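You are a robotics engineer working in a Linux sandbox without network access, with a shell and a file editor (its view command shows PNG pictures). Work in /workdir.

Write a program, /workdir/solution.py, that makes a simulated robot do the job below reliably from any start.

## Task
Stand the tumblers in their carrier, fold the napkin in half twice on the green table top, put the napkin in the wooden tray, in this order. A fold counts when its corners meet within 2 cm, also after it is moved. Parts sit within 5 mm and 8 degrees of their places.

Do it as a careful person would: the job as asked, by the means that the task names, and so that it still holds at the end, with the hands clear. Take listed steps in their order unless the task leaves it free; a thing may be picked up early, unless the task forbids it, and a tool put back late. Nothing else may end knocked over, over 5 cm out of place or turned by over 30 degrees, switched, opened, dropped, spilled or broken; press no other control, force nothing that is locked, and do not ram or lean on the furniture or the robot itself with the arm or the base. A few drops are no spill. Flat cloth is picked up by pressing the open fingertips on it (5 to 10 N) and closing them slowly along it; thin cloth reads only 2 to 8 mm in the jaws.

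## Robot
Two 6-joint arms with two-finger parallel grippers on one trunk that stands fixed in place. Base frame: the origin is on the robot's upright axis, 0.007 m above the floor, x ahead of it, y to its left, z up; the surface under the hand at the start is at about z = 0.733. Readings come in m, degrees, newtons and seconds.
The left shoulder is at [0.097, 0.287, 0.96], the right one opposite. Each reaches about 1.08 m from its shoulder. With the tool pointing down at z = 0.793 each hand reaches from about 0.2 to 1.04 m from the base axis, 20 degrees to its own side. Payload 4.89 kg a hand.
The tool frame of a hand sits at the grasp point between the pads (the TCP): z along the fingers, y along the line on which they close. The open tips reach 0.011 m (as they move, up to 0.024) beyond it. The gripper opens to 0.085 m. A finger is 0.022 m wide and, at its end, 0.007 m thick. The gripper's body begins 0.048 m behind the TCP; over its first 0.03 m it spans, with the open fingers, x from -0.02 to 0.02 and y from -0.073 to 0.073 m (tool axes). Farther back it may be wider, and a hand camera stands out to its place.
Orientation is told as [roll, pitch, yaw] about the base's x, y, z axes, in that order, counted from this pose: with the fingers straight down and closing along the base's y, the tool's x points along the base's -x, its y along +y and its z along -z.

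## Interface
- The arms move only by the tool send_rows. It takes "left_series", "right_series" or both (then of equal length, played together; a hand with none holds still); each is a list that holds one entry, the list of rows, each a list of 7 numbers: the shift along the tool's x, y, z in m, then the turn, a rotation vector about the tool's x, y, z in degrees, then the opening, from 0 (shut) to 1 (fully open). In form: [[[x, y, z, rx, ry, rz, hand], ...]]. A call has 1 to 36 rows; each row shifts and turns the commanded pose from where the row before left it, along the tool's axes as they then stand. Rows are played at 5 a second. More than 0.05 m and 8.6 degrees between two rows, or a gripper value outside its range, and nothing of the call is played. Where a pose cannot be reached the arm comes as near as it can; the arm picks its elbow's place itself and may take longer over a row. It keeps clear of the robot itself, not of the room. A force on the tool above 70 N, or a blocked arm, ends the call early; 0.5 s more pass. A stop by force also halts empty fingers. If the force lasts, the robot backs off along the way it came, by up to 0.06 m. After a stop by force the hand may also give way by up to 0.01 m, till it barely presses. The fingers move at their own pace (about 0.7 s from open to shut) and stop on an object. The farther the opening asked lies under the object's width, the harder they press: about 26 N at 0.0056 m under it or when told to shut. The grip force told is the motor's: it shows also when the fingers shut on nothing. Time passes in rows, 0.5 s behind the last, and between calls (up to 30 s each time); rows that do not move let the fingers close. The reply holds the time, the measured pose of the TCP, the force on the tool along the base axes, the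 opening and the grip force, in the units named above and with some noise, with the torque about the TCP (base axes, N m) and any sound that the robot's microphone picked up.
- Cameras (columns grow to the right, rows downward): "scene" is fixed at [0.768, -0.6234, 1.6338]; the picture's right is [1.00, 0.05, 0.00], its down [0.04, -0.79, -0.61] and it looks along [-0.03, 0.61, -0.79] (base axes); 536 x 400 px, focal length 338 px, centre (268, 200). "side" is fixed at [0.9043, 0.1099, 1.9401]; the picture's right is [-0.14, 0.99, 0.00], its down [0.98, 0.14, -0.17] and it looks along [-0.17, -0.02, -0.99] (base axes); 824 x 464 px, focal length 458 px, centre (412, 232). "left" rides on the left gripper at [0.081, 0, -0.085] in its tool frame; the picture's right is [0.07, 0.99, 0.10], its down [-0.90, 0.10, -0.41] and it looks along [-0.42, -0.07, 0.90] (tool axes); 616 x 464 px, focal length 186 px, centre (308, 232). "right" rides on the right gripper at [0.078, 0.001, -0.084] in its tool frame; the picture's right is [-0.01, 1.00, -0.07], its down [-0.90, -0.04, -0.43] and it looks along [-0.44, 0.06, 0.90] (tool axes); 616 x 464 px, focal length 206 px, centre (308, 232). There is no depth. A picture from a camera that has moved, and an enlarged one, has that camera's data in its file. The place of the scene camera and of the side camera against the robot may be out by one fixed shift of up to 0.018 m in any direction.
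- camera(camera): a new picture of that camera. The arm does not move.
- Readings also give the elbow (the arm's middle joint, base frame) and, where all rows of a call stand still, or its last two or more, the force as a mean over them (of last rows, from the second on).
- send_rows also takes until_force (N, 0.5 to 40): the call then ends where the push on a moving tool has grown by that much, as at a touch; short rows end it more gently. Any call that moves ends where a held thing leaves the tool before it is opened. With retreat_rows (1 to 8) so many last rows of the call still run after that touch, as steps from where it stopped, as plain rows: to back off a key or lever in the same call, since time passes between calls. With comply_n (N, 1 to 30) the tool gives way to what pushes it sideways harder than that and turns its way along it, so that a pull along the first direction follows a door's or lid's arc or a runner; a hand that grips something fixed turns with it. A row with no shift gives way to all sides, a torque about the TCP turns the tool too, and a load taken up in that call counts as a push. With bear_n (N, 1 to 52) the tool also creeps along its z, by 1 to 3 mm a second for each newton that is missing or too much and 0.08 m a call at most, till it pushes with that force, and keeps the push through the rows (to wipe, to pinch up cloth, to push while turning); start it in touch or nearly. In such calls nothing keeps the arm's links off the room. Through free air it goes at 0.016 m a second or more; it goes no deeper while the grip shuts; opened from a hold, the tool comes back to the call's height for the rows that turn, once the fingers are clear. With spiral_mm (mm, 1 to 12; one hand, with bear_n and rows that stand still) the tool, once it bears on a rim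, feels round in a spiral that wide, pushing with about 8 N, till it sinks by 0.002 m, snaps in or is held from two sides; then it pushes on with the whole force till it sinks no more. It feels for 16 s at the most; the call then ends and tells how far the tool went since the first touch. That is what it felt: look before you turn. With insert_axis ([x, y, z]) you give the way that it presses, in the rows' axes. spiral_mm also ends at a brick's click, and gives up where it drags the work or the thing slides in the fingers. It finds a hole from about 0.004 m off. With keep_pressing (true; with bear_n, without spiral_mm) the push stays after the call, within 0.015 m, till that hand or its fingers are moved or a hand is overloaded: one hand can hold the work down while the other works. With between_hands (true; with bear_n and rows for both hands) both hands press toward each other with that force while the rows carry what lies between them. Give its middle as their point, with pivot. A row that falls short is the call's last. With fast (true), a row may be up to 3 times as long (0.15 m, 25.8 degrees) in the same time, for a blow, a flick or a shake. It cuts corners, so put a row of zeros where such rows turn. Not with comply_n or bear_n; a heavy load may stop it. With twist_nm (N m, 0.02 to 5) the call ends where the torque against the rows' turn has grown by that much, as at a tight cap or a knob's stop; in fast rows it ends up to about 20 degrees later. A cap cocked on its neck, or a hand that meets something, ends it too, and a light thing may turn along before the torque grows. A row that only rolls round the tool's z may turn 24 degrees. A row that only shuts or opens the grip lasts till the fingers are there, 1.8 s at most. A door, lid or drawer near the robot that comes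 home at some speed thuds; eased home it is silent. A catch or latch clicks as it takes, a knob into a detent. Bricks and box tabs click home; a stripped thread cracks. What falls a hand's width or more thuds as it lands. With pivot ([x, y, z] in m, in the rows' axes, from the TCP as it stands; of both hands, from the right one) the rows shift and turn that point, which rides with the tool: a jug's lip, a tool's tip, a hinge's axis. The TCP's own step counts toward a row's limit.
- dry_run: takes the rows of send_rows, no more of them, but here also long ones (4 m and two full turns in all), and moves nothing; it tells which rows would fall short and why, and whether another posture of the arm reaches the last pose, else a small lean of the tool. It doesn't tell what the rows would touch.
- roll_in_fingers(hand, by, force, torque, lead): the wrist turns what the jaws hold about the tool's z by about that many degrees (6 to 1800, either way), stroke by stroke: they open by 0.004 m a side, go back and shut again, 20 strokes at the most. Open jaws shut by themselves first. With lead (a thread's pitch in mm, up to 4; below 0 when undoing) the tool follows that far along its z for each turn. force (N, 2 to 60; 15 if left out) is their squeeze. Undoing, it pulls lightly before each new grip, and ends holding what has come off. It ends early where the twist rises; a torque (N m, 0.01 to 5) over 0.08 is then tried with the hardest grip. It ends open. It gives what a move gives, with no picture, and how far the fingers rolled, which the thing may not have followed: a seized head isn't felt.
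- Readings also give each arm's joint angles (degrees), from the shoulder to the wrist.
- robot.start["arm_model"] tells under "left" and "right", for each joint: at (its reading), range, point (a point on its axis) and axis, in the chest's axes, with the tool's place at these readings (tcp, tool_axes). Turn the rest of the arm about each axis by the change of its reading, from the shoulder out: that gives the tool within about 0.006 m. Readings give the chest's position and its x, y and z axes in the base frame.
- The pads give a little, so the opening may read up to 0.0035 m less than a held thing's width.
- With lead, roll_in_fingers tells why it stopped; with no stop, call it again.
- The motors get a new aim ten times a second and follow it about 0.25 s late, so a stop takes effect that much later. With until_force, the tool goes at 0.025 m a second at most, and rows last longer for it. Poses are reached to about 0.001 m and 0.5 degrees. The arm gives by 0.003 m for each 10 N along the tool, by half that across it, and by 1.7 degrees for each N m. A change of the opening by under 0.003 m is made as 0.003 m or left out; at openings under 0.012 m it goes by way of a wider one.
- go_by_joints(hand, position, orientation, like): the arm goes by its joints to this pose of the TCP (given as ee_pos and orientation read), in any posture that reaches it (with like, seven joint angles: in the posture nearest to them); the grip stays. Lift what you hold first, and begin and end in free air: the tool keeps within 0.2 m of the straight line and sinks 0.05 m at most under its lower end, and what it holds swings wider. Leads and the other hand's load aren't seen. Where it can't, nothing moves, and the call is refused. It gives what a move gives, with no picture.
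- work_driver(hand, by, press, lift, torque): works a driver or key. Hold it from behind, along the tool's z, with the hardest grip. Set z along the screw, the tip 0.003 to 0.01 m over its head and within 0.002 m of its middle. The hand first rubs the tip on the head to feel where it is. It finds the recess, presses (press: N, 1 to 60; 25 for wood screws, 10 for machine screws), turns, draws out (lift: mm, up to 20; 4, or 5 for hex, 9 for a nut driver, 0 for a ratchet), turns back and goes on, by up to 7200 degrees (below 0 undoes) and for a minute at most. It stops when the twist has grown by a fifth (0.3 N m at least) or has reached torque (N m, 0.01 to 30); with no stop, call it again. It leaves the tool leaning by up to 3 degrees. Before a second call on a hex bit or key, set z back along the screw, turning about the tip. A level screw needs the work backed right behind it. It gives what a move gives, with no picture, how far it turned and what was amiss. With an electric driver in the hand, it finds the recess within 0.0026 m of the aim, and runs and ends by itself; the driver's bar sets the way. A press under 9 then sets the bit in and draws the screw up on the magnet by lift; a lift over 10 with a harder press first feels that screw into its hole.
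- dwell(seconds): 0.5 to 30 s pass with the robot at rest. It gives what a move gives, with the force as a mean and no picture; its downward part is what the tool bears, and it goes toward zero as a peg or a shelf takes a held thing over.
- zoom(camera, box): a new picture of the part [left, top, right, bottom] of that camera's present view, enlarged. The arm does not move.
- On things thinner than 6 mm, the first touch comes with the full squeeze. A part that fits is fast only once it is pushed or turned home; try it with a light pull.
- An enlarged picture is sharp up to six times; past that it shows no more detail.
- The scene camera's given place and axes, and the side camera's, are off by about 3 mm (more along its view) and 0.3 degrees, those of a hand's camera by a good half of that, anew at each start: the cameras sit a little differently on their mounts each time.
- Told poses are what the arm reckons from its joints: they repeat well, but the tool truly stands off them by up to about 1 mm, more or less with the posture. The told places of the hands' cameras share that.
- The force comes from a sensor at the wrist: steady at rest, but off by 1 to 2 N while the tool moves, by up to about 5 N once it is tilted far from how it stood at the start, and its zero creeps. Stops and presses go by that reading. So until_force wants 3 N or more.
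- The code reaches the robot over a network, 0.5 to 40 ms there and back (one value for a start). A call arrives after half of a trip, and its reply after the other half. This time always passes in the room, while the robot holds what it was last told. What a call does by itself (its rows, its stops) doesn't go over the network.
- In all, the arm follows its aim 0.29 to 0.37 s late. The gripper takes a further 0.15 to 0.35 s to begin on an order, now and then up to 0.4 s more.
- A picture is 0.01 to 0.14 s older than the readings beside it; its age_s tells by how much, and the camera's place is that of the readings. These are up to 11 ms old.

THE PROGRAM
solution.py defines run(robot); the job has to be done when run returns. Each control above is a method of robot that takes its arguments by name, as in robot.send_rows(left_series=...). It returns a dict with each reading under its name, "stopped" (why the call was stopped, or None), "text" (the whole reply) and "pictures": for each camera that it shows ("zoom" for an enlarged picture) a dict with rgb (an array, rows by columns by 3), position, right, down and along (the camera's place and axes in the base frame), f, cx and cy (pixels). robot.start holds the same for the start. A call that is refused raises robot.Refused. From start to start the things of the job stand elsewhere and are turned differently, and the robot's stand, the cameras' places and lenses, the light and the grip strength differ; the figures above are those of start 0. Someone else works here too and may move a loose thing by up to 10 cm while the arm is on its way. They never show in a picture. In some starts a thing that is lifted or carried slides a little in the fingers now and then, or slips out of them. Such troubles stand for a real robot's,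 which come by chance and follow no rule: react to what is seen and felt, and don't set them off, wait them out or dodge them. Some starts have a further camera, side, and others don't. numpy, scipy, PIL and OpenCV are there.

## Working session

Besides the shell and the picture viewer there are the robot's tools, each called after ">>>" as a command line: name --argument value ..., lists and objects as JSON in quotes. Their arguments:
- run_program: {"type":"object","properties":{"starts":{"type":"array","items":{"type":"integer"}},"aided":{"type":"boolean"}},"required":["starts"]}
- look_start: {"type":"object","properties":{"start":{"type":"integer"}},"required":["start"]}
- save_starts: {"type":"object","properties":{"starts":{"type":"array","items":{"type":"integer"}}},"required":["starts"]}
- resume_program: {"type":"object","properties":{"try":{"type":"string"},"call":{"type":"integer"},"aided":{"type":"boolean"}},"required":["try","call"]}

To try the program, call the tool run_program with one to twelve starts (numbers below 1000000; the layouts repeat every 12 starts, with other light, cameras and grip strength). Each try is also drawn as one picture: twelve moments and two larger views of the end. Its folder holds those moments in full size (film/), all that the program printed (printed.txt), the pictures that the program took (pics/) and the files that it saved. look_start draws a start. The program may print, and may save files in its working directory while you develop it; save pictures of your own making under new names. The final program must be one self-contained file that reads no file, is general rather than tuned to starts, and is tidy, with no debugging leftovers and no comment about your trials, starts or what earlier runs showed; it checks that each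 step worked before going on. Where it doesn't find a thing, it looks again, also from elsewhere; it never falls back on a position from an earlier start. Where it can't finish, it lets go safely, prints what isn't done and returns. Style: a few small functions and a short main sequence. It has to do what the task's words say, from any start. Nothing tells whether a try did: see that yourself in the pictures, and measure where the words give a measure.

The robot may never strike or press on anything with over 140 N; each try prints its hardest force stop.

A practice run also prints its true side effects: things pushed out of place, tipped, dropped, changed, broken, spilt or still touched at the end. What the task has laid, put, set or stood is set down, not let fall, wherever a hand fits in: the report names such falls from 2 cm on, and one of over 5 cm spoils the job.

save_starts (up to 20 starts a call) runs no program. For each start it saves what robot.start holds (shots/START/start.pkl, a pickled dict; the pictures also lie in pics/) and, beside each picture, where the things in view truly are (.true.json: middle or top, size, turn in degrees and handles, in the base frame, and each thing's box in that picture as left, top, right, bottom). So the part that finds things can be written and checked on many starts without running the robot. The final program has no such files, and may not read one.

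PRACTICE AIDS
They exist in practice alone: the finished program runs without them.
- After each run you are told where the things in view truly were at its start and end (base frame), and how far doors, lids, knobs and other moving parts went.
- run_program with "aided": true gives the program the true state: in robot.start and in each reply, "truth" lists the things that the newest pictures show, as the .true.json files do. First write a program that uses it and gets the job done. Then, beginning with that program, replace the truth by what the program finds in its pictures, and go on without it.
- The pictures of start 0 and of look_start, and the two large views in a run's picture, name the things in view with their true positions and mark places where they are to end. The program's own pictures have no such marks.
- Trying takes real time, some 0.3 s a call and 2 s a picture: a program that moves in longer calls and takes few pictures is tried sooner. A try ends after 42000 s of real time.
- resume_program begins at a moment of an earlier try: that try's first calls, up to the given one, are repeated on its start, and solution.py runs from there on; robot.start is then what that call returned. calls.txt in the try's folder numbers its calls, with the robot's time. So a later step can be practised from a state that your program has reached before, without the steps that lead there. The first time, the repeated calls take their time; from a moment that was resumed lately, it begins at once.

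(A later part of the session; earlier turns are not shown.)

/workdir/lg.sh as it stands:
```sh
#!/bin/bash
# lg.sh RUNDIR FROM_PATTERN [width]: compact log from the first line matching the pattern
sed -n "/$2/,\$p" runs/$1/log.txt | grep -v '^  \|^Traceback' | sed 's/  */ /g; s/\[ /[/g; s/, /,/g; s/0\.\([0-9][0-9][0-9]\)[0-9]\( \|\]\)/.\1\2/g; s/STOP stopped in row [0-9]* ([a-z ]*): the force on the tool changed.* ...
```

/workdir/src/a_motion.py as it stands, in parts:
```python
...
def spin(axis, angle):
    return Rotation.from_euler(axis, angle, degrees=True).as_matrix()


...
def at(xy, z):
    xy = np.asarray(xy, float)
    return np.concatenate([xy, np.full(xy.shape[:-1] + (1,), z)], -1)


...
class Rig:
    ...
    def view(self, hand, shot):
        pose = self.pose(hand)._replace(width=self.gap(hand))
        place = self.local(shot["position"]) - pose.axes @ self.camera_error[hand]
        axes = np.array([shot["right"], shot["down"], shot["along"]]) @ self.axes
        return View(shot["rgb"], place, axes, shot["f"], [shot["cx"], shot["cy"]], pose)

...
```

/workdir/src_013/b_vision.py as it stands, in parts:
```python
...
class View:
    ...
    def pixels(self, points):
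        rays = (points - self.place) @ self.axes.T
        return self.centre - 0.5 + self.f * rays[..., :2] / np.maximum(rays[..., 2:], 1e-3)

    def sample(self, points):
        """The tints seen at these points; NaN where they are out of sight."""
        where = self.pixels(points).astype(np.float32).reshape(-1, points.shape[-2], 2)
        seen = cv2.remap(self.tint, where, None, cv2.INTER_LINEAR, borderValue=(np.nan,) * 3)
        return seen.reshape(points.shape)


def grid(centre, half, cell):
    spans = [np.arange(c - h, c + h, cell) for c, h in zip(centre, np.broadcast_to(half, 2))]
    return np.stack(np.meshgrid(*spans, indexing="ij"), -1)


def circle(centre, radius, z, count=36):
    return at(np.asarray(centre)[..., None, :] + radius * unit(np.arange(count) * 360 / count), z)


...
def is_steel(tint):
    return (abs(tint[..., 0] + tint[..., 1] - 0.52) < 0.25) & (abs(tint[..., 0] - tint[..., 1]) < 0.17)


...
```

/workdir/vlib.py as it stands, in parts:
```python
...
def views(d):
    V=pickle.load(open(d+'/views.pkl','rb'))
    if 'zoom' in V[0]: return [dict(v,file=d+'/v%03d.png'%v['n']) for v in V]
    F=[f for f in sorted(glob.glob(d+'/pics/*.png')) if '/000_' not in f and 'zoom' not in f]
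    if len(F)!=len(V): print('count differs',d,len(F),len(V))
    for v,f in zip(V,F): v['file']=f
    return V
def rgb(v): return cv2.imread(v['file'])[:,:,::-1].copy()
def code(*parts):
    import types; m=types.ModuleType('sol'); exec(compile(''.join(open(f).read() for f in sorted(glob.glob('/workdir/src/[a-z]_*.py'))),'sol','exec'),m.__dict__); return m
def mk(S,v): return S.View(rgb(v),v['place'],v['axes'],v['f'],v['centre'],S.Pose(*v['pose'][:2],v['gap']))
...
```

>>> run_program --starts '[156,157,158,159,160,161,162,163,164,149]' --aided true

```text
start 156: the program ran to its end; ended at 146 s after 118 calls; force stops 0; side effects: none; picture: runs/014_start156/film.png
truly, at the start (base frame, m): tumbler carrier middle [0.947, 0.45, 0.79], turned -45.0 degrees; steel tea tumbler middle [0.661, 0.309, 0.767], turned -81.0 degrees; steel tea tumbler middle [0.639, 0.391, 0.767], turned -85.0 degrees; steel tea tumbler middle [0.693, 0.631, 0.767], turned -56.0 degrees; steel tea tumbler middle [0.759, 0.311, 0.767], turned -90.0 degrees; steel tea tumbler middle [0.645, 0.514, 0.767], turned -174.0 degrees; steel tea tumbler middle [0.777, 0.533, 0.767], turned -83.0 degrees; napkin middle [0.823, 0.071, 0.734], its own corners [[0.645, 0.248, 0.733], [0.644, -0.104, 0.733], [1.001, -0.105, 0.733], [1.002, 0.247, 0.733]], 100% lying open; green table top top [0.938, 0.091, 0.733], turned -90.0 degrees; tea tray top [0.808, -0.297, 0.738], turned -103.0 degrees
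truly, at the end (base frame, m): tumbler carrier middle [0.947, 0.449, 0.79], turned -45.0 degrees; steel tea tumbler middle [0.93, 0.388, 0.771], turned -43.0 degrees; steel tea tumbler middle [0.903, 0.494, 0.771], turned -85.0 degrees; steel tea tumbler middle [0.794, 0.631, 0.757], turned -88.0 degrees; steel tea tumbler middle [0.992, 0.405, 0.771], turned -47.0 degrees; steel tea tumbler middle [0.963, 0.509, 0.771], turned 124.0 degrees; steel tea tumbler middle [1.01, 0.465, 0.771], turned -103.0 degrees; napkin middle [0.823, 0.071, 0.734], its own corners [[0.645, 0.248, 0.733], [0.644, -0.104, 0.733], [1.001, -0.105, 0.733], [1.002, 0.247, 0.733]], 100% lying open; green table top top [0.938, 0.091, 0.733], turned -90.0 degrees; tea tray top [0.808, -0.297, 0.738], turned -103.0 degrees; wooden tray middle [0.808, -0.297, 0.744], turned -103.0 degrees

start 157: the program ran to its end; ended at 171 s after 124 calls; force stops 0; side effects: none; picture: runs/014_start157/film.png
truly, at the start (base frame, m): tumbler carrier middle [0.914, 0.455, 0.805], turned -90.0 degrees; steel tea tumbler middle [0.657, 0.364, 0.783], turned -159.0 degrees; steel tea tumbler middle [0.599, 0.458, 0.783], turned 98.0 degrees; steel tea tumbler middle [0.778, 0.408, 0.783], turned 81.0 degrees; steel tea tumbler middle [0.811, 0.652, 0.783], turned 14.0 degrees; steel tea tumbler middle [0.664, 0.607, 0.783], turned -93.0 degrees; steel tea tumbler middle [0.691, 0.534, 0.783], turned -154.0 degrees; napkin middle [0.855, 0.113, 0.749], its own corners [[0.662, 0.272, 0.749], [0.693, -0.079, 0.749], [1.049, -0.047, 0.749], [1.017, 0.304, 0.749]], 100% lying open; green table top top [0.961, 0.136, 0.748], turned -84.0 degrees; tea tray top [0.843, -0.249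, 0.753], turned -88.0 degrees
truly, at the end (base frame, m): tumbler carrier middle [0.914, 0.455, 0.805], turned -90.0 degrees; steel tea tumbler middle [1.091, 0.196, 0.033], turned 87.0 degrees; steel tea tumbler middle [0.611, 0.524, 0.773], turned 159.0 degrees; steel tea tumbler middle [0.97, 0.488, 0.787], turned -37.0 degrees; steel tea tumbler middle [0.733, 0.75, 0.783], turned 63.0 degrees; steel tea tumbler middle [0.915, 0.518, 0.787], turned -145.0 degrees; steel tea tumbler middle [0.969, 0.423, 0.787], turned -9.0 degrees; napkin middle [0.855, 0.113, 0.749], its own corners [[0.662, 0.272, 0.749], [0.693, -0.079, 0.749], [1.049, -0.047, 0.749], [1.017, 0.304, 0.749]], 100% lying open; green table top top [0.961, 0.136, 0.748], turned -84.0 degrees; tea tray top [0.843, -0.249, 0.753], turned -88.0 degrees

start 158: the program ran to its end; ended at 159 s after 127 calls; force stops 0; side effects: tea tumbler3 was dropped, not set down; tea tumbler0 was dropped, not set down; tea tumbler4 was dropped, not set down; picture: runs/014_start158/film.png
truly, at the start (base frame, m): tumbler carrier middle [0.897, 0.402, 0.806], turned 96.0 degrees; steel tea tumbler middle [0.632, 0.297, 0.782], turned 51.0 degrees; steel tea tumbler middle [0.633, 0.41, 0.782], turned -87.0 degrees; steel tea tumbler middle [0.596, 0.617, 0.782], turned -85.0 degrees; steel tea tumbler middle [0.712, 0.308, 0.782], turned 178.0 degrees; steel tea tumbler middle [0.717, 0.457, 0.782], turned -83.0 degrees; steel tea tumbler middle [0.707, 0.574, 0.782], turned 101.0 degrees; napkin middle [0.817, 0.068, 0.747], its own corners [[0.623, 0.226, 0.747], [0.655, -0.125, 0.747], [1.011, -0.092, 0.747], [0.978, 0.26, 0.747]], 100% lying open; green table top top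 [0.944, 0.088, 0.746], turned -85.0 degrees; tea tray top [0.897, -0.291, 0.751], turned -57.0 degrees
truly, at the end (base frame, m): tumbler carrier middle [0.896, 0.401, 0.806], turned 95.0 degrees; steel tea tumbler middle [0.481, 0.36, 0.428], turned -49.0 degrees; steel tea tumbler middle [0.95, 0.438, 0.786], turned 174.0 degrees; steel tea tumbler middle [0.596, 0.617, 0.782], turned -85.0 degrees; steel tea tumbler middle [0.757, 0.192, 0.772], turned -80.0 degrees; steel tea tumbler middle [0.69, 0.366, 0.771], turned -102.0 degrees; steel tea tumbler middle [0.956, 0.375, 0.786], turned -152.0 degrees; napkin middle [0.817, 0.068, 0.747], its own corners [[0.622, 0.226, 0.747], [0.655, -0.125, 0.747], [1.011, -0.092, 0.747], [0.978, 0.26, 0.747]], 100% lying open; green table top top [0.944, 0.088, 0.746], turned -85.0 degrees; tea tray top [0.897, -0.291, 0.751], turned -57.0 degrees

start 159: the program ran to its end; ended at 143 s after 116 calls; force stops 0; side effects: none; picture: runs/014_start159/film.png
truly, at the start (base frame, m): tumbler carrier middle [0.892, 0.333, 0.792], turned -178.0 degrees; steel tea tumbler middle [0.654, 0.296, 0.77], turned 33.0 degrees; steel tea tumbler middle [0.694, 0.414, 0.77], turned -177.0 degrees; steel tea tumbler middle [0.617, 0.432, 0.77], turned -35.0 degrees; steel tea tumbler middle [0.721, 0.251, 0.77], turned -113.0 degrees; steel tea tumbler middle [0.736, 0.344, 0.77], turned -83.0 degrees; steel tea tumbler middle [0.818, 0.57, 0.77], turned 51.0 degrees; napkin middle [0.802, 0.025, 0.739], its own corners [[0.624, 0.186, 0.736], [0.647, -0.171, 0.739], [0.9, 0.051, 0.738], [0.981, 0.191, 0.736]], 83% lying open; green table top top [0.925, 0.015, 0.736], turned -89.0 degrees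; tea tray top [0.859, -0.317, 0.741], turned -82.0 degrees
truly, at the end (base frame, m): tumbler carrier middle [0.894, 0.334, 0.792], turned -178.0 degrees; steel tea tumbler middle [0.865, 0.279, 0.774], turned 30.0 degrees; steel tea tumbler middle [0.862, 0.387, 0.774], turned 171.0 degrees; steel tea tumbler middle [0.61, 0.559, 0.76], turned 12.0 degrees; steel tea tumbler middle [0.926, 0.282, 0.774], turned -43.0 degrees; steel tea tumbler middle [0.957, 0.337, 0.774], turned -30.0 degrees; steel tea tumbler middle [0.924, 0.388, 0.774], turned -15.0 degrees; napkin middle [0.802, 0.025, 0.739], its own corners [[0.624, 0.186, 0.736], [0.647, -0.171, 0.739], [0.9, 0.051, 0.738], [0.981, 0.191, 0.736]], 83% lying open; green table top top [0.925, 0.015, 0.736], turned -89.0 degrees; tea tray top [0.859, -0.317, 0.741], turned -82.0 degrees; wooden tray middle [0.859, -0.317, 0.747], turned -82.0 degrees

start 160: the program ran to its end; ended at 136 s after 115 calls; force stops 0; side effects: none; picture: runs/014_start160/film.png
truly, at the start (base frame, m): tumbler carrier middle [0.889, 0.51, 0.793], turned -154.0 degrees; steel tea tumbler middle [0.633, 0.363, 0.771], turned 144.0 degrees; steel tea tumbler middle [0.612, 0.457, 0.771], turned -107.0 degrees; steel tea tumbler middle [0.6, 0.537, 0.771], turned -78.0 degrees; steel tea tumbler middle [0.736, 0.363, 0.771], turned -72.0 degrees; steel tea tumbler middle [0.69, 0.477, 0.771], turned 61.0 degrees; steel tea tumbler middle [0.727, 0.593, 0.771], turned -2.0 degrees; napkin middle [0.88, 0.135, 0.737], its own corners [[0.688, 0.294, 0.737], [0.717, -0.056, 0.737], [1.073, -0.026, 0.737], [1.043, 0.325, 0.737]], 100% lying open; green table top top [0.941, 0.15, 0.736],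 turned -86.0 degrees; tea tray top [0.815, -0.228, 0.741], turned -120.0 degrees; wooden tray middle [0.815, -0.228, 0.746], turned -120.0 degrees
truly, at the end (base frame, m):

start 161: the program ran to its end; ended at 152 s after 129 calls; force stops 0; side effects: none; picture: runs/014_start161/film.png
truly, at the start (base frame, m): tumbler carrier middle [0.938, 0.169, 0.794], turned -67.0 degrees; steel tea tumbler middle [0.669, 0.13, 0.772], turned 163.0 degrees; steel tea tumbler middle [0.693, 0.472, 0.772], turned 13.0 degrees; steel tea tumbler middle [0.697, 0.291, 0.772], turned -92.0 degrees; steel tea tumbler middle [0.91, 0.381, 0.772], turned -127.0 degrees; steel tea tumbler middle [0.766, 0.174, 0.772], turned -95.0 degrees; steel tea tumbler middle [0.814, 0.369, 0.772], turned -83.0 degrees; napkin middle [0.791, -0.124, 0.741], its own corners [[0.645, 0.073, 0.739], [0.604, -0.278, 0.739], [0.959, -0.311, 0.746], [0.845, 0.016, 0.742]], 86% lying open; green table top top [0.921, -0.137, 0.738], turned -97.0 degrees; tea tray top [0.837, -0.527, 0.743], turned -74.0 degrees
truly, at the end (base frame, m): tumbler carrier middle [0.938, 0.169, 0.794], turned -67.0 degrees; steel tea tumbler middle [0.975, 0.218, 0.776], turned 104.0 degrees; steel tea tumbler middle [0.963, 0.112, 0.776], turned 61.0 degrees; steel tea tumbler middle [0.722, 0.332, 0.772], turned 130.0 degrees; steel tea tumbler middle [1.017, 0.517, 0.762], turned -64.0 degrees; steel tea tumbler middle [0.999, 0.161, 0.776], turned -118.0 degrees; steel tea tumbler middle [0.909, 0.502, 0.762], turned 170.0 degrees; napkin middle [0.791, -0.124, 0.741], its own corners [[0.645, 0.073, 0.739], [0.604, -0.278, 0.739], [0.959, -0.311, 0.746], [0.845, 0.016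, 0.742]], 86% lying open; green table top top [0.921, -0.137, 0.738], turned -97.0 degrees; tea tray top [0.837, -0.527, 0.743], turned -74.0 degrees; wooden tray middle [0.837, -0.527, 0.749], turned -74.0 degrees

start 162: the program ran to its end; ended at 84 s after 65 calls; force stops 0; side effects: none; picture: runs/014_start162/film.png
truly, at the start (base frame, m): tumbler carrier middle [0.96, 0.389, 0.8], turned -152.0 degrees; steel tea tumbler middle [0.759, 0.203, 0.775], turned -69.0 degrees; steel tea tumbler middle [0.623, 0.185, 0.775], turned -136.0 degrees; steel tea tumbler middle [0.599, 0.406, 0.775], turned 142.0 degrees; steel tea tumbler middle [0.609, 0.304, 0.775], turned -80.0 degrees; steel tea tumbler middle [0.741, 0.301, 0.775], turned -28.0 degrees; steel tea tumbler middle [0.707, 0.477, 0.775], turned -39.0 degrees; napkin middle [0.836, -0.034, 0.737], its own corners [[0.642, 0.124, 0.737], [0.674, -0.226, 0.737], [1.03, -0.194, 0.737], [0.997, 0.157, 0.737]], 99% lying open; green table top top [0.935, -0.022, 0.736], turned -87.0 degrees; tea tray top [0.842, -0.39, 0.741], turned -90.0 degrees
truly, at the end (base frame, m): tumbler carrier middle [0.96, 0.389, 0.8], turned -152.0 degrees; steel tea tumbler middle [0.654, 0.233, 0.775], turned -103.0 degrees; steel tea tumbler middle [0.622, 0.185, 0.775], turned -132.0 degrees; steel tea tumbler middle [0.599, 0.406, 0.775], turned 142.0 degrees; steel tea tumbler middle [0.585, 0.301, 0.775], turned -89.0 degrees; steel tea tumbler middle [0.703, 0.41, 0.763], turned -130.0 degrees; steel tea tumbler middle [1.025, 0.421, 0.779], turned -50.0 degrees; napkin middle [0.836, -0.034, 0.737], its own corners [[0.642, 0.124, 0.737], [0.674, -0.226, 0.737], [1.03,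 -0.194, 0.737], [0.997, 0.157, 0.737]], 99% lying open; green table top top [0.935, -0.022, 0.736], turned -87.0 degrees; tea tray top [0.842, -0.39, 0.741], turned -90.0 degrees; wooden tray middle [0.842, -0.39, 0.747], turned -90.0 degrees
ERR Trouble('a hand did not get to its place')

start 163: the program ran to its end; ended at 135 s after 117 calls; force stops 0; side effects: none; picture: runs/014_start163/film.png
truly, at the start (base frame, m): tumbler carrier middle [0.942, 0.331, 0.792], turned 148.0 degrees; steel tea tumbler middle [0.672, 0.128, 0.768], turned -131.0 degrees; steel tea tumbler middle [0.719, 0.492, 0.768], turned 36.0 degrees; steel tea tumbler middle [0.669, 0.22, 0.768], turned -150.0 degrees; steel tea tumbler middle [0.791, 0.148, 0.768], turned -135.0 degrees; steel tea tumbler middle [0.737, 0.361, 0.768], turned 99.0 degrees; steel tea tumbler middle [0.926, 0.158, 0.768], turned 81.0 degrees; napkin middle [0.855, -0.132, 0.732], its own corners [[0.686, 0.052, 0.732], [0.668, -0.299, 0.732], [1.025, -0.317, 0.732], [1.042, 0.036, 0.732]], 99% lying open; green table top top [0.953, -0.121, 0.731], turned -93.0 degrees; tea tray top [0.878, -0.514, 0.736], turned -53.0 degrees
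truly, at the end (base frame, m): tumbler carrier middle [0.942, 0.331, 0.792], turned 148.0 degrees; steel tea tumbler middle [0.672, 0.128, 0.768], turned -131.0 degrees; steel tea tumbler middle [0.945, 0.398, 0.772], turned -1.0 degrees; steel tea tumbler middle [0.886, 0.367, 0.772], turned -92.0 degrees; steel tea tumbler middle [0.884, 0.299, 0.772], turned -134.0 degrees; steel tea tumbler middle [0.736, 0.229, 0.757], turned 158.0 degrees; steel tea tumbler middle [0.994, 0.305, 0.784], turned 119.0 degrees; napkin middle [0.855, -0.132, 0.732], its own corners [[0.686, 0.052, 0.732], [0.668, -0.299, 0.732], [1.025, -0.317, 0.732], [1.042, 0.036, 0.732]], 99% lying open; green table top top [0.953, -0.121, 0.731], turned -93.0 degrees; tea tray top [0.878, -0.514, 0.736], turned -53.0 degrees

start 164: the program ran to its end; ended at 165 s after 132 calls; force stops 0; side effects: none; picture: runs/014_start164/film.png
truly, at the start (base frame, m): tumbler carrier middle [0.942, 0.376, 0.793], turned 86.0 degrees; steel tea tumbler middle [0.692, 0.306, 0.77], turned -13.0 degrees; steel tea tumbler middle [0.774, 0.495, 0.77], turned -135.0 degrees; steel tea tumbler middle [0.652, 0.426, 0.77], turned 81.0 degrees; steel tea tumbler middle [0.77, 0.232, 0.77], turned -125.0 degrees; steel tea tumbler middle [0.777, 0.334, 0.77], turned 173.0 degrees; steel tea tumbler middle [0.783, 0.413, 0.77], turned -83.0 degrees; napkin middle [0.883, 0.004, 0.737], its own corners [[0.692, 0.165, 0.737], [0.718, -0.186, 0.737], [1.075, -0.159, 0.737], [1.047, 0.193, 0.737]], 100% lying open; green table top top [1.003, 0.013, 0.736], turned -86.0 degrees; tea tray top [0.904, -0.365, 0.741], turned -116.0 degrees
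truly, at the end (base frame, m): tumbler carrier middle [0.942, 0.376, 0.793], turned 86.0 degrees; steel tea tumbler middle [0.937, 0.315, 0.774], turned 23.0 degrees; steel tea tumbler middle [0.946, 0.438, 0.774], turned 177.0 degrees; steel tea tumbler middle [0.891, 0.411, 0.774], turned 81.0 degrees; steel tea tumbler middle [0.794, 0.111, 0.771], turned 118.0 degrees; steel tea tumbler middle [0.994, 0.341, 0.774], turned -67.0 degrees; steel tea tumbler middle [0.999, 0.403, 0.774], turned -129.0 degrees; napkin middle [0.883, 0.004, 0.737], its own corners [[0.692, 0.165, 0.737], [0.719, -0.186, 0.737], [1.075, -0.158, 0.737], [1.047, 0.193, 0.737]], 100% lying open; green table top top [1.003, 0.013, 0.736], turned -86.0 degrees; tea tray top [0.904, -0.365, 0.741], turned -116.0 degrees

start 149: the program ran to its end; ended at 98 s after 87 calls; force stops 0; side effects: none; picture: runs/014_start149/film.png
truly, at the start (base frame, m): tumbler carrier middle [0.938, 0.168, 0.794], turned -67.0 degrees; steel tea tumbler middle [0.669, 0.13, 0.772], turned 163.0 degrees; steel tea tumbler middle [0.694, 0.471, 0.772], turned 13.0 degrees; steel tea tumbler middle [0.697, 0.291, 0.772], turned -92.0 degrees; steel tea tumbler middle [0.91, 0.381, 0.772], turned -127.0 degrees; steel tea tumbler middle [0.766, 0.174, 0.772], turned -95.0 degrees; steel tea tumbler middle [0.814, 0.369, 0.772], turned -83.0 degrees; napkin middle [0.791, -0.124, 0.741], its own corners [[0.645, 0.073, 0.739], [0.604, -0.278, 0.739], [0.959, -0.312, 0.746], [0.845, 0.016, 0.742]], 86% lying open; green table top top [0.92, -0.137, 0.738], turned -97.0 degrees; tea tray top [0.837, -0.527, 0.743], turned -74.0 degrees
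truly, at the end (base frame, m):
```

```bash
cd /workdir && for d in runs/014_*; do echo $d; grep -h "MODE\|NATURAL\|TROUBLE\|FALLEN" $d/log.txt | sed "s/.*'centre': array(\(.*\)), 'size.*'tilt': \([0-9]*\).*/F\1 \2/; s/MODE //" | tr '\n' ' '; echo; done; grep -B3 "NATURAL" runs/014_*/log.txt | cut -c1-220; tail -22 runs/014_start162/log.txt | cut -c1-200|head -8
python3 - <<'EOF'
from vlib import *
ims=[]
for d in sorted(glob.glob('runs/014_*')):
    F=[v for v in views(d) if v['tag']=='fallen' and v['zoom']][::2]
    for v in F:
        im=rgb(v); sh=im.shape; im=cv2.resize(im,(250,250),interpolation=cv2.INTER_AREA); cv2.putText(im,d[-3:]+' %d'%v['n'],(3,14),0,.5,(255,255,0)); ims.append(im)
print(sh,len(ims))
while len(ims)%6: ims.append(ims[0]*0)
cv2.imwrite('v/a.png',np.vstack([np.hstack(ims[i:i+6]) for i in range(0,len(ims),6)])[:,:,::-1])
EOF
```

```text
runs/014_start149
none top TROUBLE the tumbler is no longer where it was TROUBLE the tumbler is no longer where it was TROUBLE the tumbler is no longer where it was TROUBLE the tumbler is no longer where it was TROUBLE the tumbler is no longer where it was TROUBLE the tumbler is no longer where it was 
runs/014_start156
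none none NATURAL SLIP F[0.2124, 0.6285, 0.0243] 86 hover hover none 
runs/014_start157
none way F[0.1916, 0.7329, 0.0355] 180 way hover TROUBLE the tumbler is no longer where it was none top F[0.0484, 0.5197, 0.0255] 86 
runs/014_start158
TROUBLE the tumbler is no longer where it was top top F[0.1312, 0.3606, 0.0255] 86 top way F[0.1816, 0.1723, 0.0255] 86 none none top 
runs/014_start159
none hover hover hover none way F[0.0508, 0.5567, 0.0242] 86 
runs/014_start160
none top F[0.1951, 0.2963, 0.0235] 86 F[0.1091, 0.376 , 0.0225] 86 none way TROUBLE the tumbler is no longer where it was TROUBLE the tumbler is no longer where it was TROUBLE the tumbler is no longer where it was TROUBLE the tumbler is no longer where it was 
runs/014_start161
none top F[0.3794, 0.5604, 0.0237] 86 way F[0.2739, 0.533 , 0.0237] 86 way F[0.1078, 0.3426, 0.0337] 180 none none 
runs/014_start162
none top F[0.1524, 0.3999, 0.0269] 86 way 
runs/014_start163
none F[0.3736, 0.325 , 0.0527] 42 way F[0.1207, 0.2335, 0.0257] 86 none none none 
runs/014_start164
none none TROUBLE the tumbler is no longer where it was none way F[0.1578, 0.0958, 0.0341] 180 none none 
runs/014_start156/log.txt-#59 t76.8 r1.4 _run/pick_tumbler {'until_force': 6} l [0.1117 0.6274 0.0601] F[-0.2, 0.1, -0.1] w0.0728  
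runs/014_start156/log.txt-#60 t78.4 r1.3 _run/pick_tumbler/grip  l [0.1117 0.6274 0.0602] F[-0.4, -0.2, 0.6] w0.0524  
runs/014_start156/log.txt-#61 t79.8 r1.2 _run/pick_tumbler  l [0.1124 0.6279 0.2087] F[-0.6, 0.4, -0.6] w0.0388 STOP stopped in row 4 (left hand): the held thing left the tool; the commanded pose is now the measured one 
runs/014_start156/log.txt:NATURAL SLIP
#58 t71.6 r1.7 _run/pick_tumbler  l [0.1972 0.1908 0.125 ] F[0.7, -0.1, 1.7] w0.0799  
#59 LOOK left run pick_tumbler 
#60 t72.5 r0.6 _run/pick_tumbler  l [0.1961 0.191  0.1074] F[0.4, -0.4, 0.7] w0.0799  
#61 t74.3 r1.2 _run/pick_tumbler {'until_force': 6} l [0.1951 0.1918 0.0765] F[-0.3, -0.9, 0.8] w0.0799  
#62 t76.0 r1.5 _run/pick_tumbler/grip  l [0.1952 0.1908 0.0769] F[0.2, -0.4, 0.0] w0.0591  
#63 t77.4 r1.5 _run/pick_tumbler  l [0.1954 0.1912 0.2268] F[0.4, -0.2, -0.7] w0.0591  
MODE way
#64 t81.3 r2.7 _run  l [0.4607 0.3231 0.2202] F[0.1, 0.2, -0.7] w0.0799  ['heard: thud']
(464, 616, 3) 15
```

View /workdir/v/a.png

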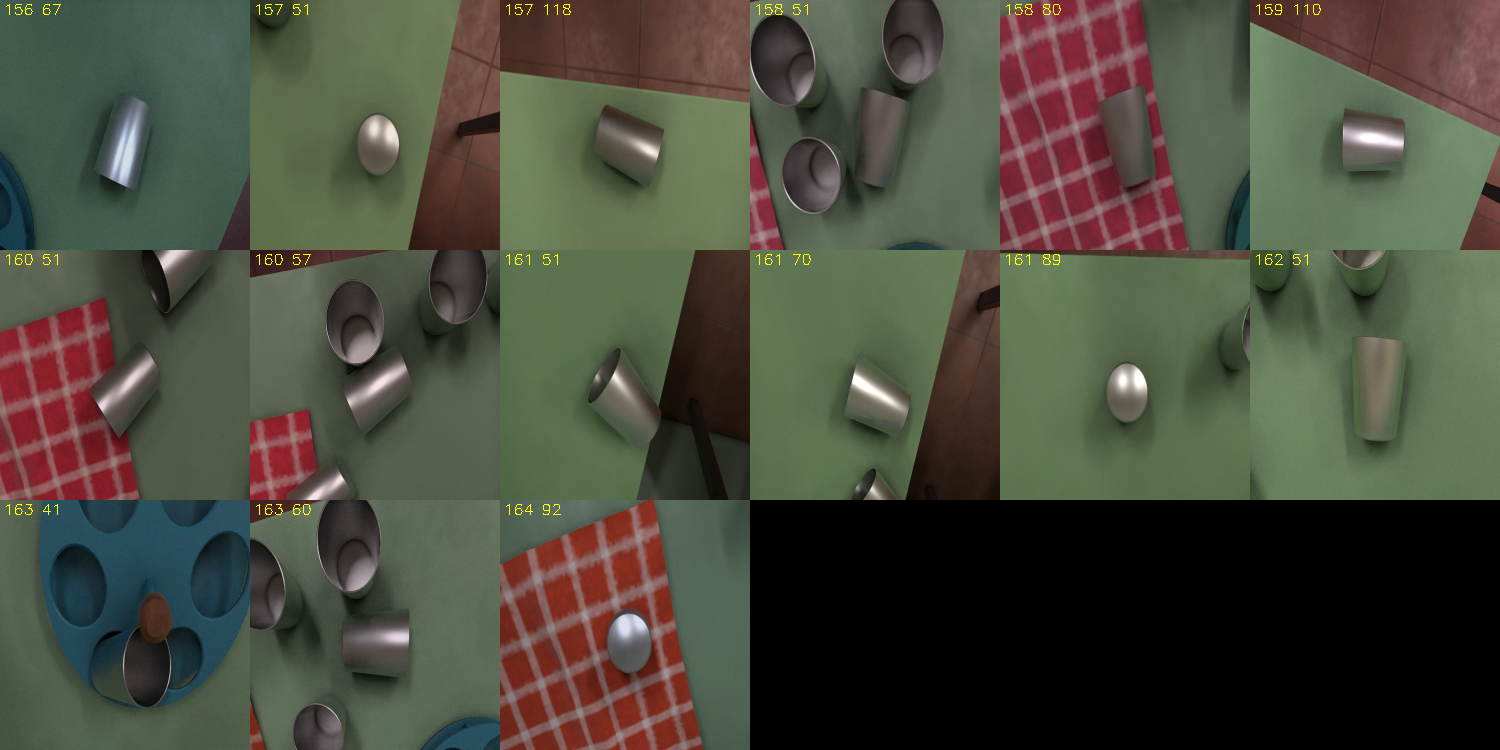

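```bash
cd /workdir && ./lg.sh 014_start163 "#19" 200 | head -24; python3 - <<'EOF'
from vlib import *
ims=[]
V=views('runs/014_start163')
for v in [v for v in V if v['tag'] in('hover','hover2')][:6]:
    im=rgb(v); cv2.putText(im,' %d'%v['n'],(3,14),0,.5,(255,255,0)); ims.append(im)
    print(v['n'],v['pose'][0],v['hole'],[(t['centre'],t['tilt']) for t in v['truth']['steel tea tumbler'] if t['centre'][2]>0.08])
cv2.imwrite('v/a.png',np.vstack([np.hstack(ims[i:i+3]) for i in range(0,len(ims),3)])[:,:,::-1])
EOF
grep -n "0.15\|0\.1[0-9]" dev/t1.py | head
```

```text
#19 t25.2 _run/pictures l [.213 0.361 .420] F[-0.8,-0.1,0.1] w.085 
#20 LOOK left run pictures look_closely NAP [[81,54,1],[85,-298,1],[442,-294,1],[438,59,1]]
#21 LOOK left run pictures look_closely NAP [[81,54,1],[85,-298,1],[442,-294,1],[438,59,1]]
#22 t28.8 _run/pick_tumbler l [.313 .170 .122] F[0.8,0.4,0.4] w.076 
#23 LOOK left run pick_tumbler 
#24 t29.6 _run/pick_tumbler l [0.314 .168 .104] F[0.1,0.4,0.5] w.076 
#25 t31.8 _run/pick_tumbler {'until_force': 6} l [.314 .168 .063] F[1.0,0.7,0.5] w.076 
#26 t33.2 _run/pick_tumbler/grip l [.314 .168 0.064 ] F[1.1,0.7,1.2] w.055 
#27 t34.5 _run/pick_tumbler l [.299 .168 .214] F[0.0,0.1,-0.9] w.055 
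MODE none
#28 t36.3 _run l [.376 .312 .208] F[-0.4,-0.7,0.1] w.055 
#29 LOOK left run NAP [[81,54,1],[85,-298,1],[442,-294,1],[438,59,1]]
#30 t37.2 _run l [.381 .312 .170] F[-0.4,-0.3,0.0] w.055 
#31 LOOK left run NAP [[81,54,1],[85,-298,1],[442,-294,1],[438,59,1]]
#32 t38.4 _run l [.381 .312 .122] F[0.3,-0.4,0.1] w.055 
#33 t39.6 _run {'until_force': 5} l [.381 .312 .114] F[-0.5,0.6,1.4] w.055 TOUCH
#34 t41.0 _run/grip l [.381 .312 .114] F[0.0,0.3,0.6] w.063 
#35 t42.6 _run l [0.382 .312 .204] F[0.3,0.3,-0.2] w.063 
#36 t46.4 _run/pictures l [.213 .359 .419] F[-0.3,0.4,-0.2] w.085 
#37 LOOK left run pictures look_closely NAP [[81,54,1],[85,-298,1],[442,-294,1],[438,59,1]]
#38 LOOK left run pictures look_closely NAP [[81,54,1],[85,-298,1],[442,-294,1],[438,59,1]]
FALLEN {'name': 'steel tea tumbler','centre': array([0.3736,0.325 ,.052]),'size': [0.057,0.056,0.074],'yaw': np.float64(122.46431199422278),'tilt': 42,'foot_top_z': [0.737,0.831]}
#39 t48.3 _run/close l [.359 .326 .235] F[-0.3,0.4,0.7] w.085 
#40 LOOK left run close look_closely NAP [[81,54,1],[85,-298,1],[442,-294,1],[438,59,1]]
29 [0.3763 0.3124 0.2082] [0.3796 0.3155] [(array([0.3774, 0.3122, 0.1597]), 11)]
31 [0.3811 0.3121 0.1704] [0.3796 0.3155] [(array([0.3814, 0.3124, 0.1217]), 10)]
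74 [0.3134 0.4147 0.2081] [0.3184 0.4154] [(array([0.3142, 0.4135, 0.1807]), 1)]
76 [0.3187 0.4154 0.1687] [0.3184 0.4154] [(array([0.3201, 0.4149, 0.1417]), 1)]
91 [0.2628 0.3121 0.2089] [0.2624 0.3125] [(array([0.2652, 0.3124, 0.1817]), 0)]
93 [0.2624 0.3118 0.1687] [0.2624 0.3125] [(array([0.2642, 0.3113, 0.1417]), 0)]
4:RIM_R,RIM_Z,RING,PLATE_Z,SEAT_Z,KNOB_Z=0.028,0.072,0.0657,0.030,0.003,0.119
9:    pts=[circle(c.centre,0.011*k,z*k,8) for z in (0.095,0.107,KNOB_Z)]
28:            if rig.reaches('left',p) and rig.reaches('left',shifted(p,UP*0.10)):
53:            rig.go({h:shifted(g,UP*0.12)},{h:shifted(g,UP*0.05)})
64:            top=shifted(q,UP*0.14)
66:            rig.go({h:shifted(g,UP*0.14)},{h:top})
76:            rig.grip([h],0.075); rig.rise([h],0.17)
```

View /workdir/v/a.png

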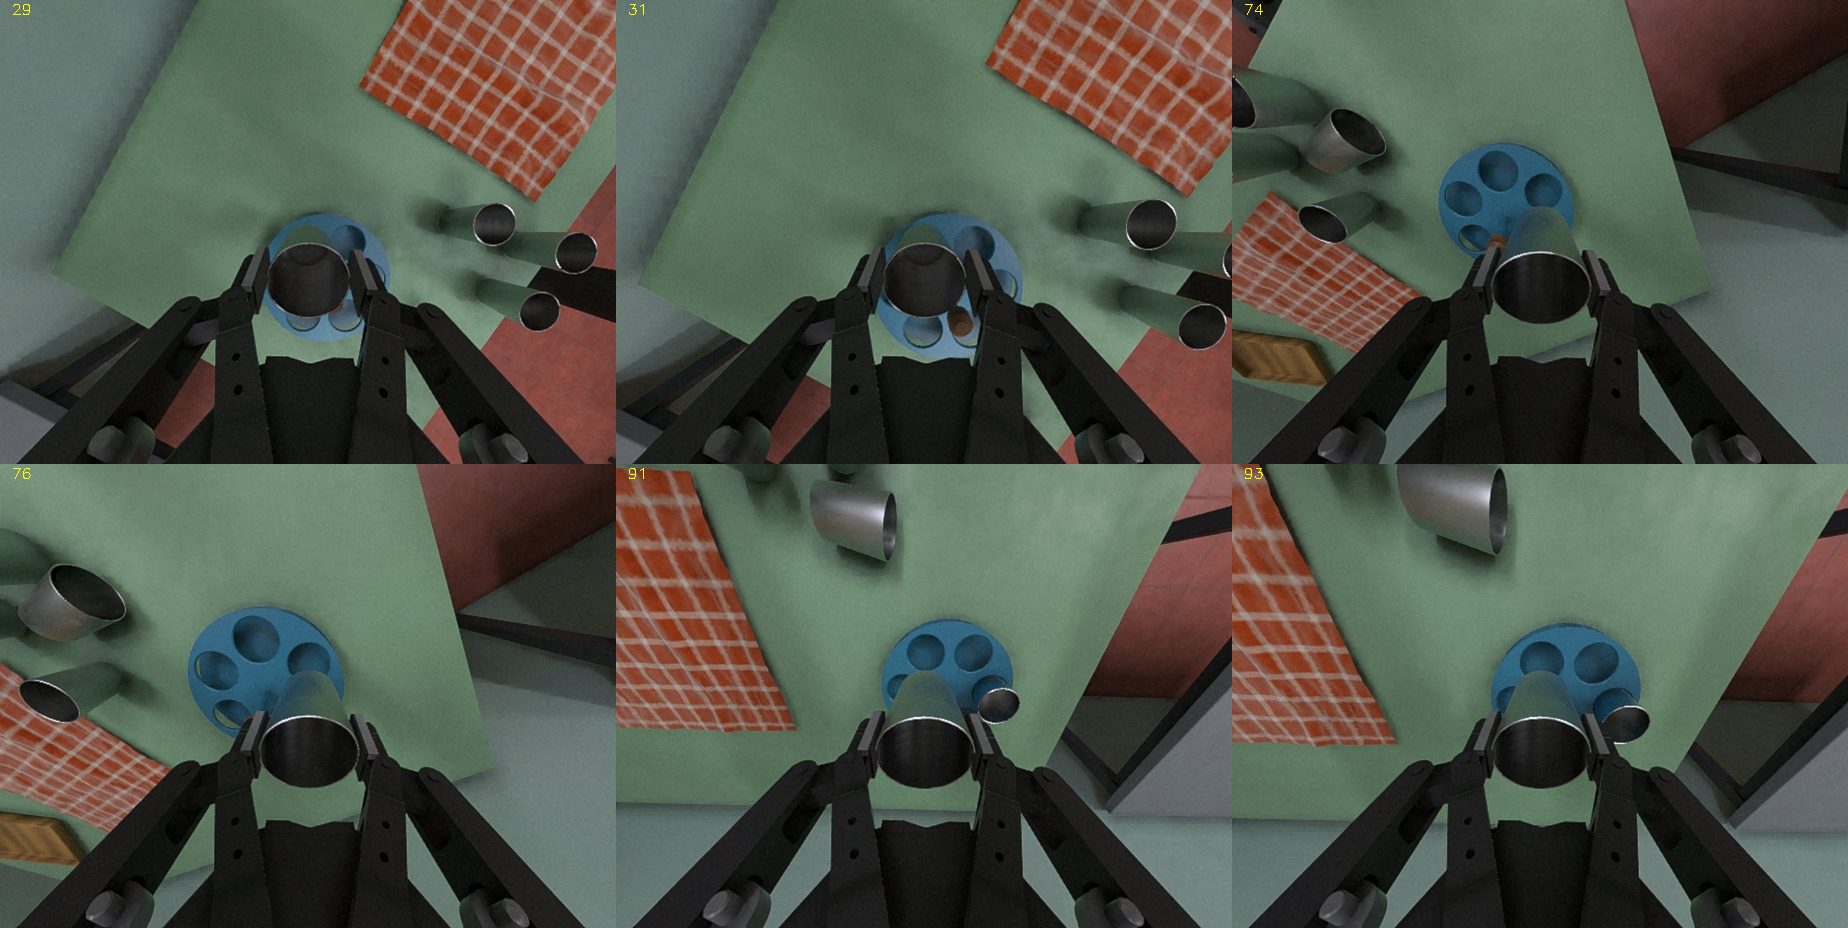

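```bash
cd /workdir
cat > ev1.py <<'EOF'
from vlib import *
import sys
S=code()
def kernel(outline,cell,ring):
    n=int(np.abs(outline).max()/cell+ring/cell)+2
    im=np.zeros((2*n+1,2*n+1),np.uint8); cv2.fillConvexPoly(im,np.round((outline[:,::-1]/cell+n)*16).astype(np.int32),1,shift=4)
    d=S.ndimage.distance_transform_edt(im==0)*cell; a=(d>0)&(d<ring)
    return im/im.sum()-a/a.sum()
def maps(view,k,cells,shr=0.85):
    cell=cells[1,0,0]-cells[0,0,0]
    top=S.is_steel(view.sample(S.at(cells,S.RIM_Z*k))).astype(np.float32); low=S.is_steel(view.sample(S.at(cells,0.035*k))).astype(np.float32)
    f=lambda m,o:cv2.filter2D(m,-1,kernel(o*k,cell,0.007),borderType=cv2.BORDER_CONSTANT)
    c=S.circle([0,0],1,0)[:,:2]
    tr=np.array([[.0355,.0275*shr],[-.0355,.02*shr],[-.0355,-.02*shr],[.0355,-.0275*shr]])
    return f(top,c*(S.RIM_R-cell/2)),f(top,c*0.02),np.array([f(low,tr@S.spin('z',t)[:2,:2].T) for t in range(0,360,10)])
rows=[]
for d in sorted(glob.glob('runs/014_*')):
    for v in views(d):
        if not(v['zoom'] and v['tag']==sys.argv[1]): continue
        T=v['truth']['steel tea tumbler']
        if not T: continue
        k=T[0]['size'][2]/0.072; view=mk(S,v)
        for t in T:
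            px=view.pixels(t['centre'])
            if t['centre'][2]<0 or not(60<px[0]<556 and 60<px[1]<404): continue
            cells=S.grid(t['centre'][:2],0.08,0.002); a,b,c=maps(view,k,cells); m=np.linalg.norm(cells-t['centre'][:2],axis=2)<0.025
            cm=c.max(0); i=np.unravel_index((cm*m).argmax(),m.shape)
            car=v['truth']['tumbler carrier']; seated=bool(car) and np.linalg.norm(car[0]['centre'][:2]-t['centre'][:2])<0.09
            rows.append((t['tilt'],seated,a[m].max(),b[m].max(),cm[m].max()))
            if t['tilt']>5: print(d[-3:],v['n'],t['tilt'],'up %.2f down %.2f lie %.2f'%rows[-1][2:],(cells[i]-t['centre'][:2])*1000,c[:,i[0],i[1]].argmax()*10,t['centre'][:2])
R=np.array(rows,float)
for s in (0,1):
    U=R[(R[:,0]<5)&(R[:,1]==s)]
    if len(U): print('upright seated' if s else 'upright loose',len(U)); print(np.percentile(np.c_[U[:,2:],U[:,2]-U[:,3:].max(1)],[0,2,10,50,90,100],axis=0).T)
EOF
python3 ev1.py fallen; python3 ev1.py survey | awk 'NR%3==0 || /^ *\[|upright/'
```

```text
156 67 86 up 0.53 down 0.61 lie 0.87 [0. 0.] 0 [0.2124 0.6285]
156 70 86 up 0.59 down 0.58 lie 0.90 [0. 2.] 0 [0.2124 0.6285]
157 51 180 up 0.65 down 0.86 lie 0.57 [  0. -10.] 90 [0.1916 0.7329]
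157 54 180 up 0.69 down 0.76 lie 0.62 [ 4. -6.] 270 [0.1916 0.7329]
157 118 86 up 0.50 down 0.59 lie 0.75 [-2.  0.] 70 [0.0484 0.5197]
157 121 86 up 0.48 down 0.56 lie 0.73 [-2.  8.] 70 [0.0484 0.5197]
158 51 86 up 0.51 down 0.61 lie 0.67 [-2. -2.] 160 [0.1312 0.3606]
158 54 86 up 0.39 down 0.47 lie 0.55 [-2.  4.] 160 [0.1312 0.3606]
158 80 86 up 0.47 down 0.55 lie 0.63 [0. 4.] 180 [0.1816 0.1723]
158 83 86 up 0.49 down 0.58 lie 0.62 [0. 4.] 180 [0.1816 0.1723]
159 110 86 up 0.54 down 0.61 lie 0.85 [0. 0.] 280 [0.0508 0.5567]
159 113 86 up 0.59 down 0.65 lie 0.81 [ 0. -4.] 280 [0.0508 0.5567]
160 51 86 up 0.47 down 0.57 lie 0.70 [-4.  0.] 290 [0.1951 0.2963]
160 54 86 up 0.52 down 0.59 lie 0.76 [ 0. -4.] 300 [0.1951 0.2963]
160 57 86 up 0.37 down 0.52 lie 0.68 [0. 2.] 290 [0.1091 0.376 ]
160 60 86 up 0.42 down 0.56 lie 0.66 [ 2. -4.] 100 [0.1091 0.376 ]
161 51 86 up 0.48 down 0.44 lie 0.71 [-8. -4.] 240 [0.3794 0.5604]
161 54 86 up 0.61 down 0.48 lie 0.83 [0. 2.] 240 [0.3794 0.5604]
161 70 86 up 0.54 down 0.62 lie 0.87 [-2.  2.] 260 [0.2739 0.533 ]
161 73 86 up 0.54 down 0.63 lie 0.79 [-2. -2.] 260 [0.2739 0.533 ]
161 89 180 up 0.66 down 0.80 lie 0.56 [ 4. -8.] 120 [0.1078 0.3426]
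161 92 180 up 0.69 down 0.73 lie 0.59 [-2. -6.] 290 [0.1078 0.3426]
162 51 86 up 0.47 down 0.57 lie 0.60 [-6. -4.] 160 [0.1524 0.3999]
162 54 86 up 0.52 down 0.57 lie 0.62 [-4.  0.] 160 [0.1524 0.3999]
163 41 42 up 0.74 down 0.63 lie 0.65 [ 6. 18.] 20 [0.3736 0.325 ]
163 44 42 up 0.72 down 0.45 lie 0.64 [8. 4.] 310 [0.3736 0.325 ]
163 60 86 up 0.45 down 0.55 lie 0.69 [-6.  2.] 80 [0.1207 0.2335]
163 63 86 up 0.43 down 0.47 lie 0.66 [ 0. 10.] 80 [0.1207 0.2335]
164 92 180 up 0.65 down 0.78 lie 0.57 [12. -2.] 170 [0.1578 0.0958]
164 95 180 up 0.67 down 0.75 lie 0.58 [ -6. -10.] 330 [0.1578 0.0958]
upright loose 13
[[ 0.6728  0.7059  0.8138  0.8832  0.9469  0.9628]
 [ 0.3972  0.3981  0.4014  0.4301  0.5546  0.6587]
 [ 0.5366  0.5366  0.538   0.55    0.6189  0.6933]
 [-0.0205  0.0325  0.2013  0.3023  0.3982  0.4176]]
156 87 86 up 0.58 down 0.56 lie 0.88 [0. 0.] 0 [0.2124 0.6285]
157 115 86 up 0.56 down 0.60 lie 0.81 [-2.  4.] 70 [0.0484 0.5197]
158 57 86 up 0.57 down 0.66 lie 0.80 [0. 2.] 160 [0.1312 0.3606]
158 77 86 up 0.57 down 0.64 lie 0.79 [0. 2.] 160 [0.1312 0.3606]
158 103 86 up 0.49 down 0.56 lie 0.73 [2. 8.] 180 [0.1816 0.1723]
158 120 86 up 0.56 down 0.65 lie 0.79 [0. 0.] 160 [0.1312 0.3606]
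160 48 86 up 0.55 down 0.57 lie 0.74 [-2. -2.] 290 [0.1951 0.2963]
160 63 86 up 0.50 down 0.55 lie 0.76 [0. 0.] 280 [0.1091 0.376 ]
160 90 86 up 0.52 down 0.58 lie 0.75 [ 0. -2.] 300 [0.1951 0.2963]
160 97 86 up 0.51 down 0.56 lie 0.74 [ 2. -4.] 280 [0.1091 0.376 ]
160 111 86 up 0.53 down 0.58 lie 0.75 [-2. -2.] 300 [0.1951 0.2963]
161 57 86 up 0.44 down 0.43 lie 0.66 [-14. -12.] 70 [0.3794 0.5604]
161 76 86 up 0.38 down 0.43 lie 0.69 [-14. -10.] 240 [0.3794 0.5604]
161 86 86 up 0.41 down 0.40 lie 0.68 [-12. -10.] 240 [0.3794 0.5604]
161 95 86 up 0.42 down 0.39 lie 0.66 [-12. -10.] 240 [0.3794 0.5604]
161 112 86 up 0.43 down 0.38 lie 0.68 [-14. -10.] 240 [0.3794 0.5604]
161 129 86 up 0.41 down 0.42 lie 0.68 [-14. -10.] 240 [0.3794 0.5604]
162 57 86 up 0.48 down 0.57 lie 0.66 [0. 2.] 160 [0.1524 0.3999]
163 57 86 up 0.49 down 0.48 lie 0.63 [4. 8.] 80 [0.1207 0.2335]
163 66 42 up 0.69 down 0.63 lie 0.54 [18. 10.] 90 [0.3736 0.325 ]
163 100 86 up 0.50 down 0.46 lie 0.63 [2. 8.] 80 [0.1207 0.2335]
163 117 42 up 0.70 down 0.63 lie 0.56 [16. 12.] 80 [0.3736 0.325 ]
164 115 180 up 0.67 down 0.75 lie 0.58 [-2. -8.] 280 [0.1578 0.0958]
upright loose 280
[[ 0.      0.4466  0.8546  0.8941  0.9375  0.9725]
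 [ 0.      0.2234  0.3932  0.4088  0.4362  0.5015]
 [ 0.      0.3087  0.5373  0.5456  0.5619  0.5905]
 [-0.      0.1371  0.2999  0.3468  0.3948  0.4374]]
upright seated 125
[[ 0.5004  0.5353  0.7232  0.8264  0.8762  0.9035]
 [ 0.3678  0.3902  0.4036  0.424   0.4943  0.5318]
 [ 0.3839  0.4059  0.5335  0.5561  0.5869  0.6133]
 [-0.0341  0.0142  0.185   0.2726  0.3182  0.3432]]
```

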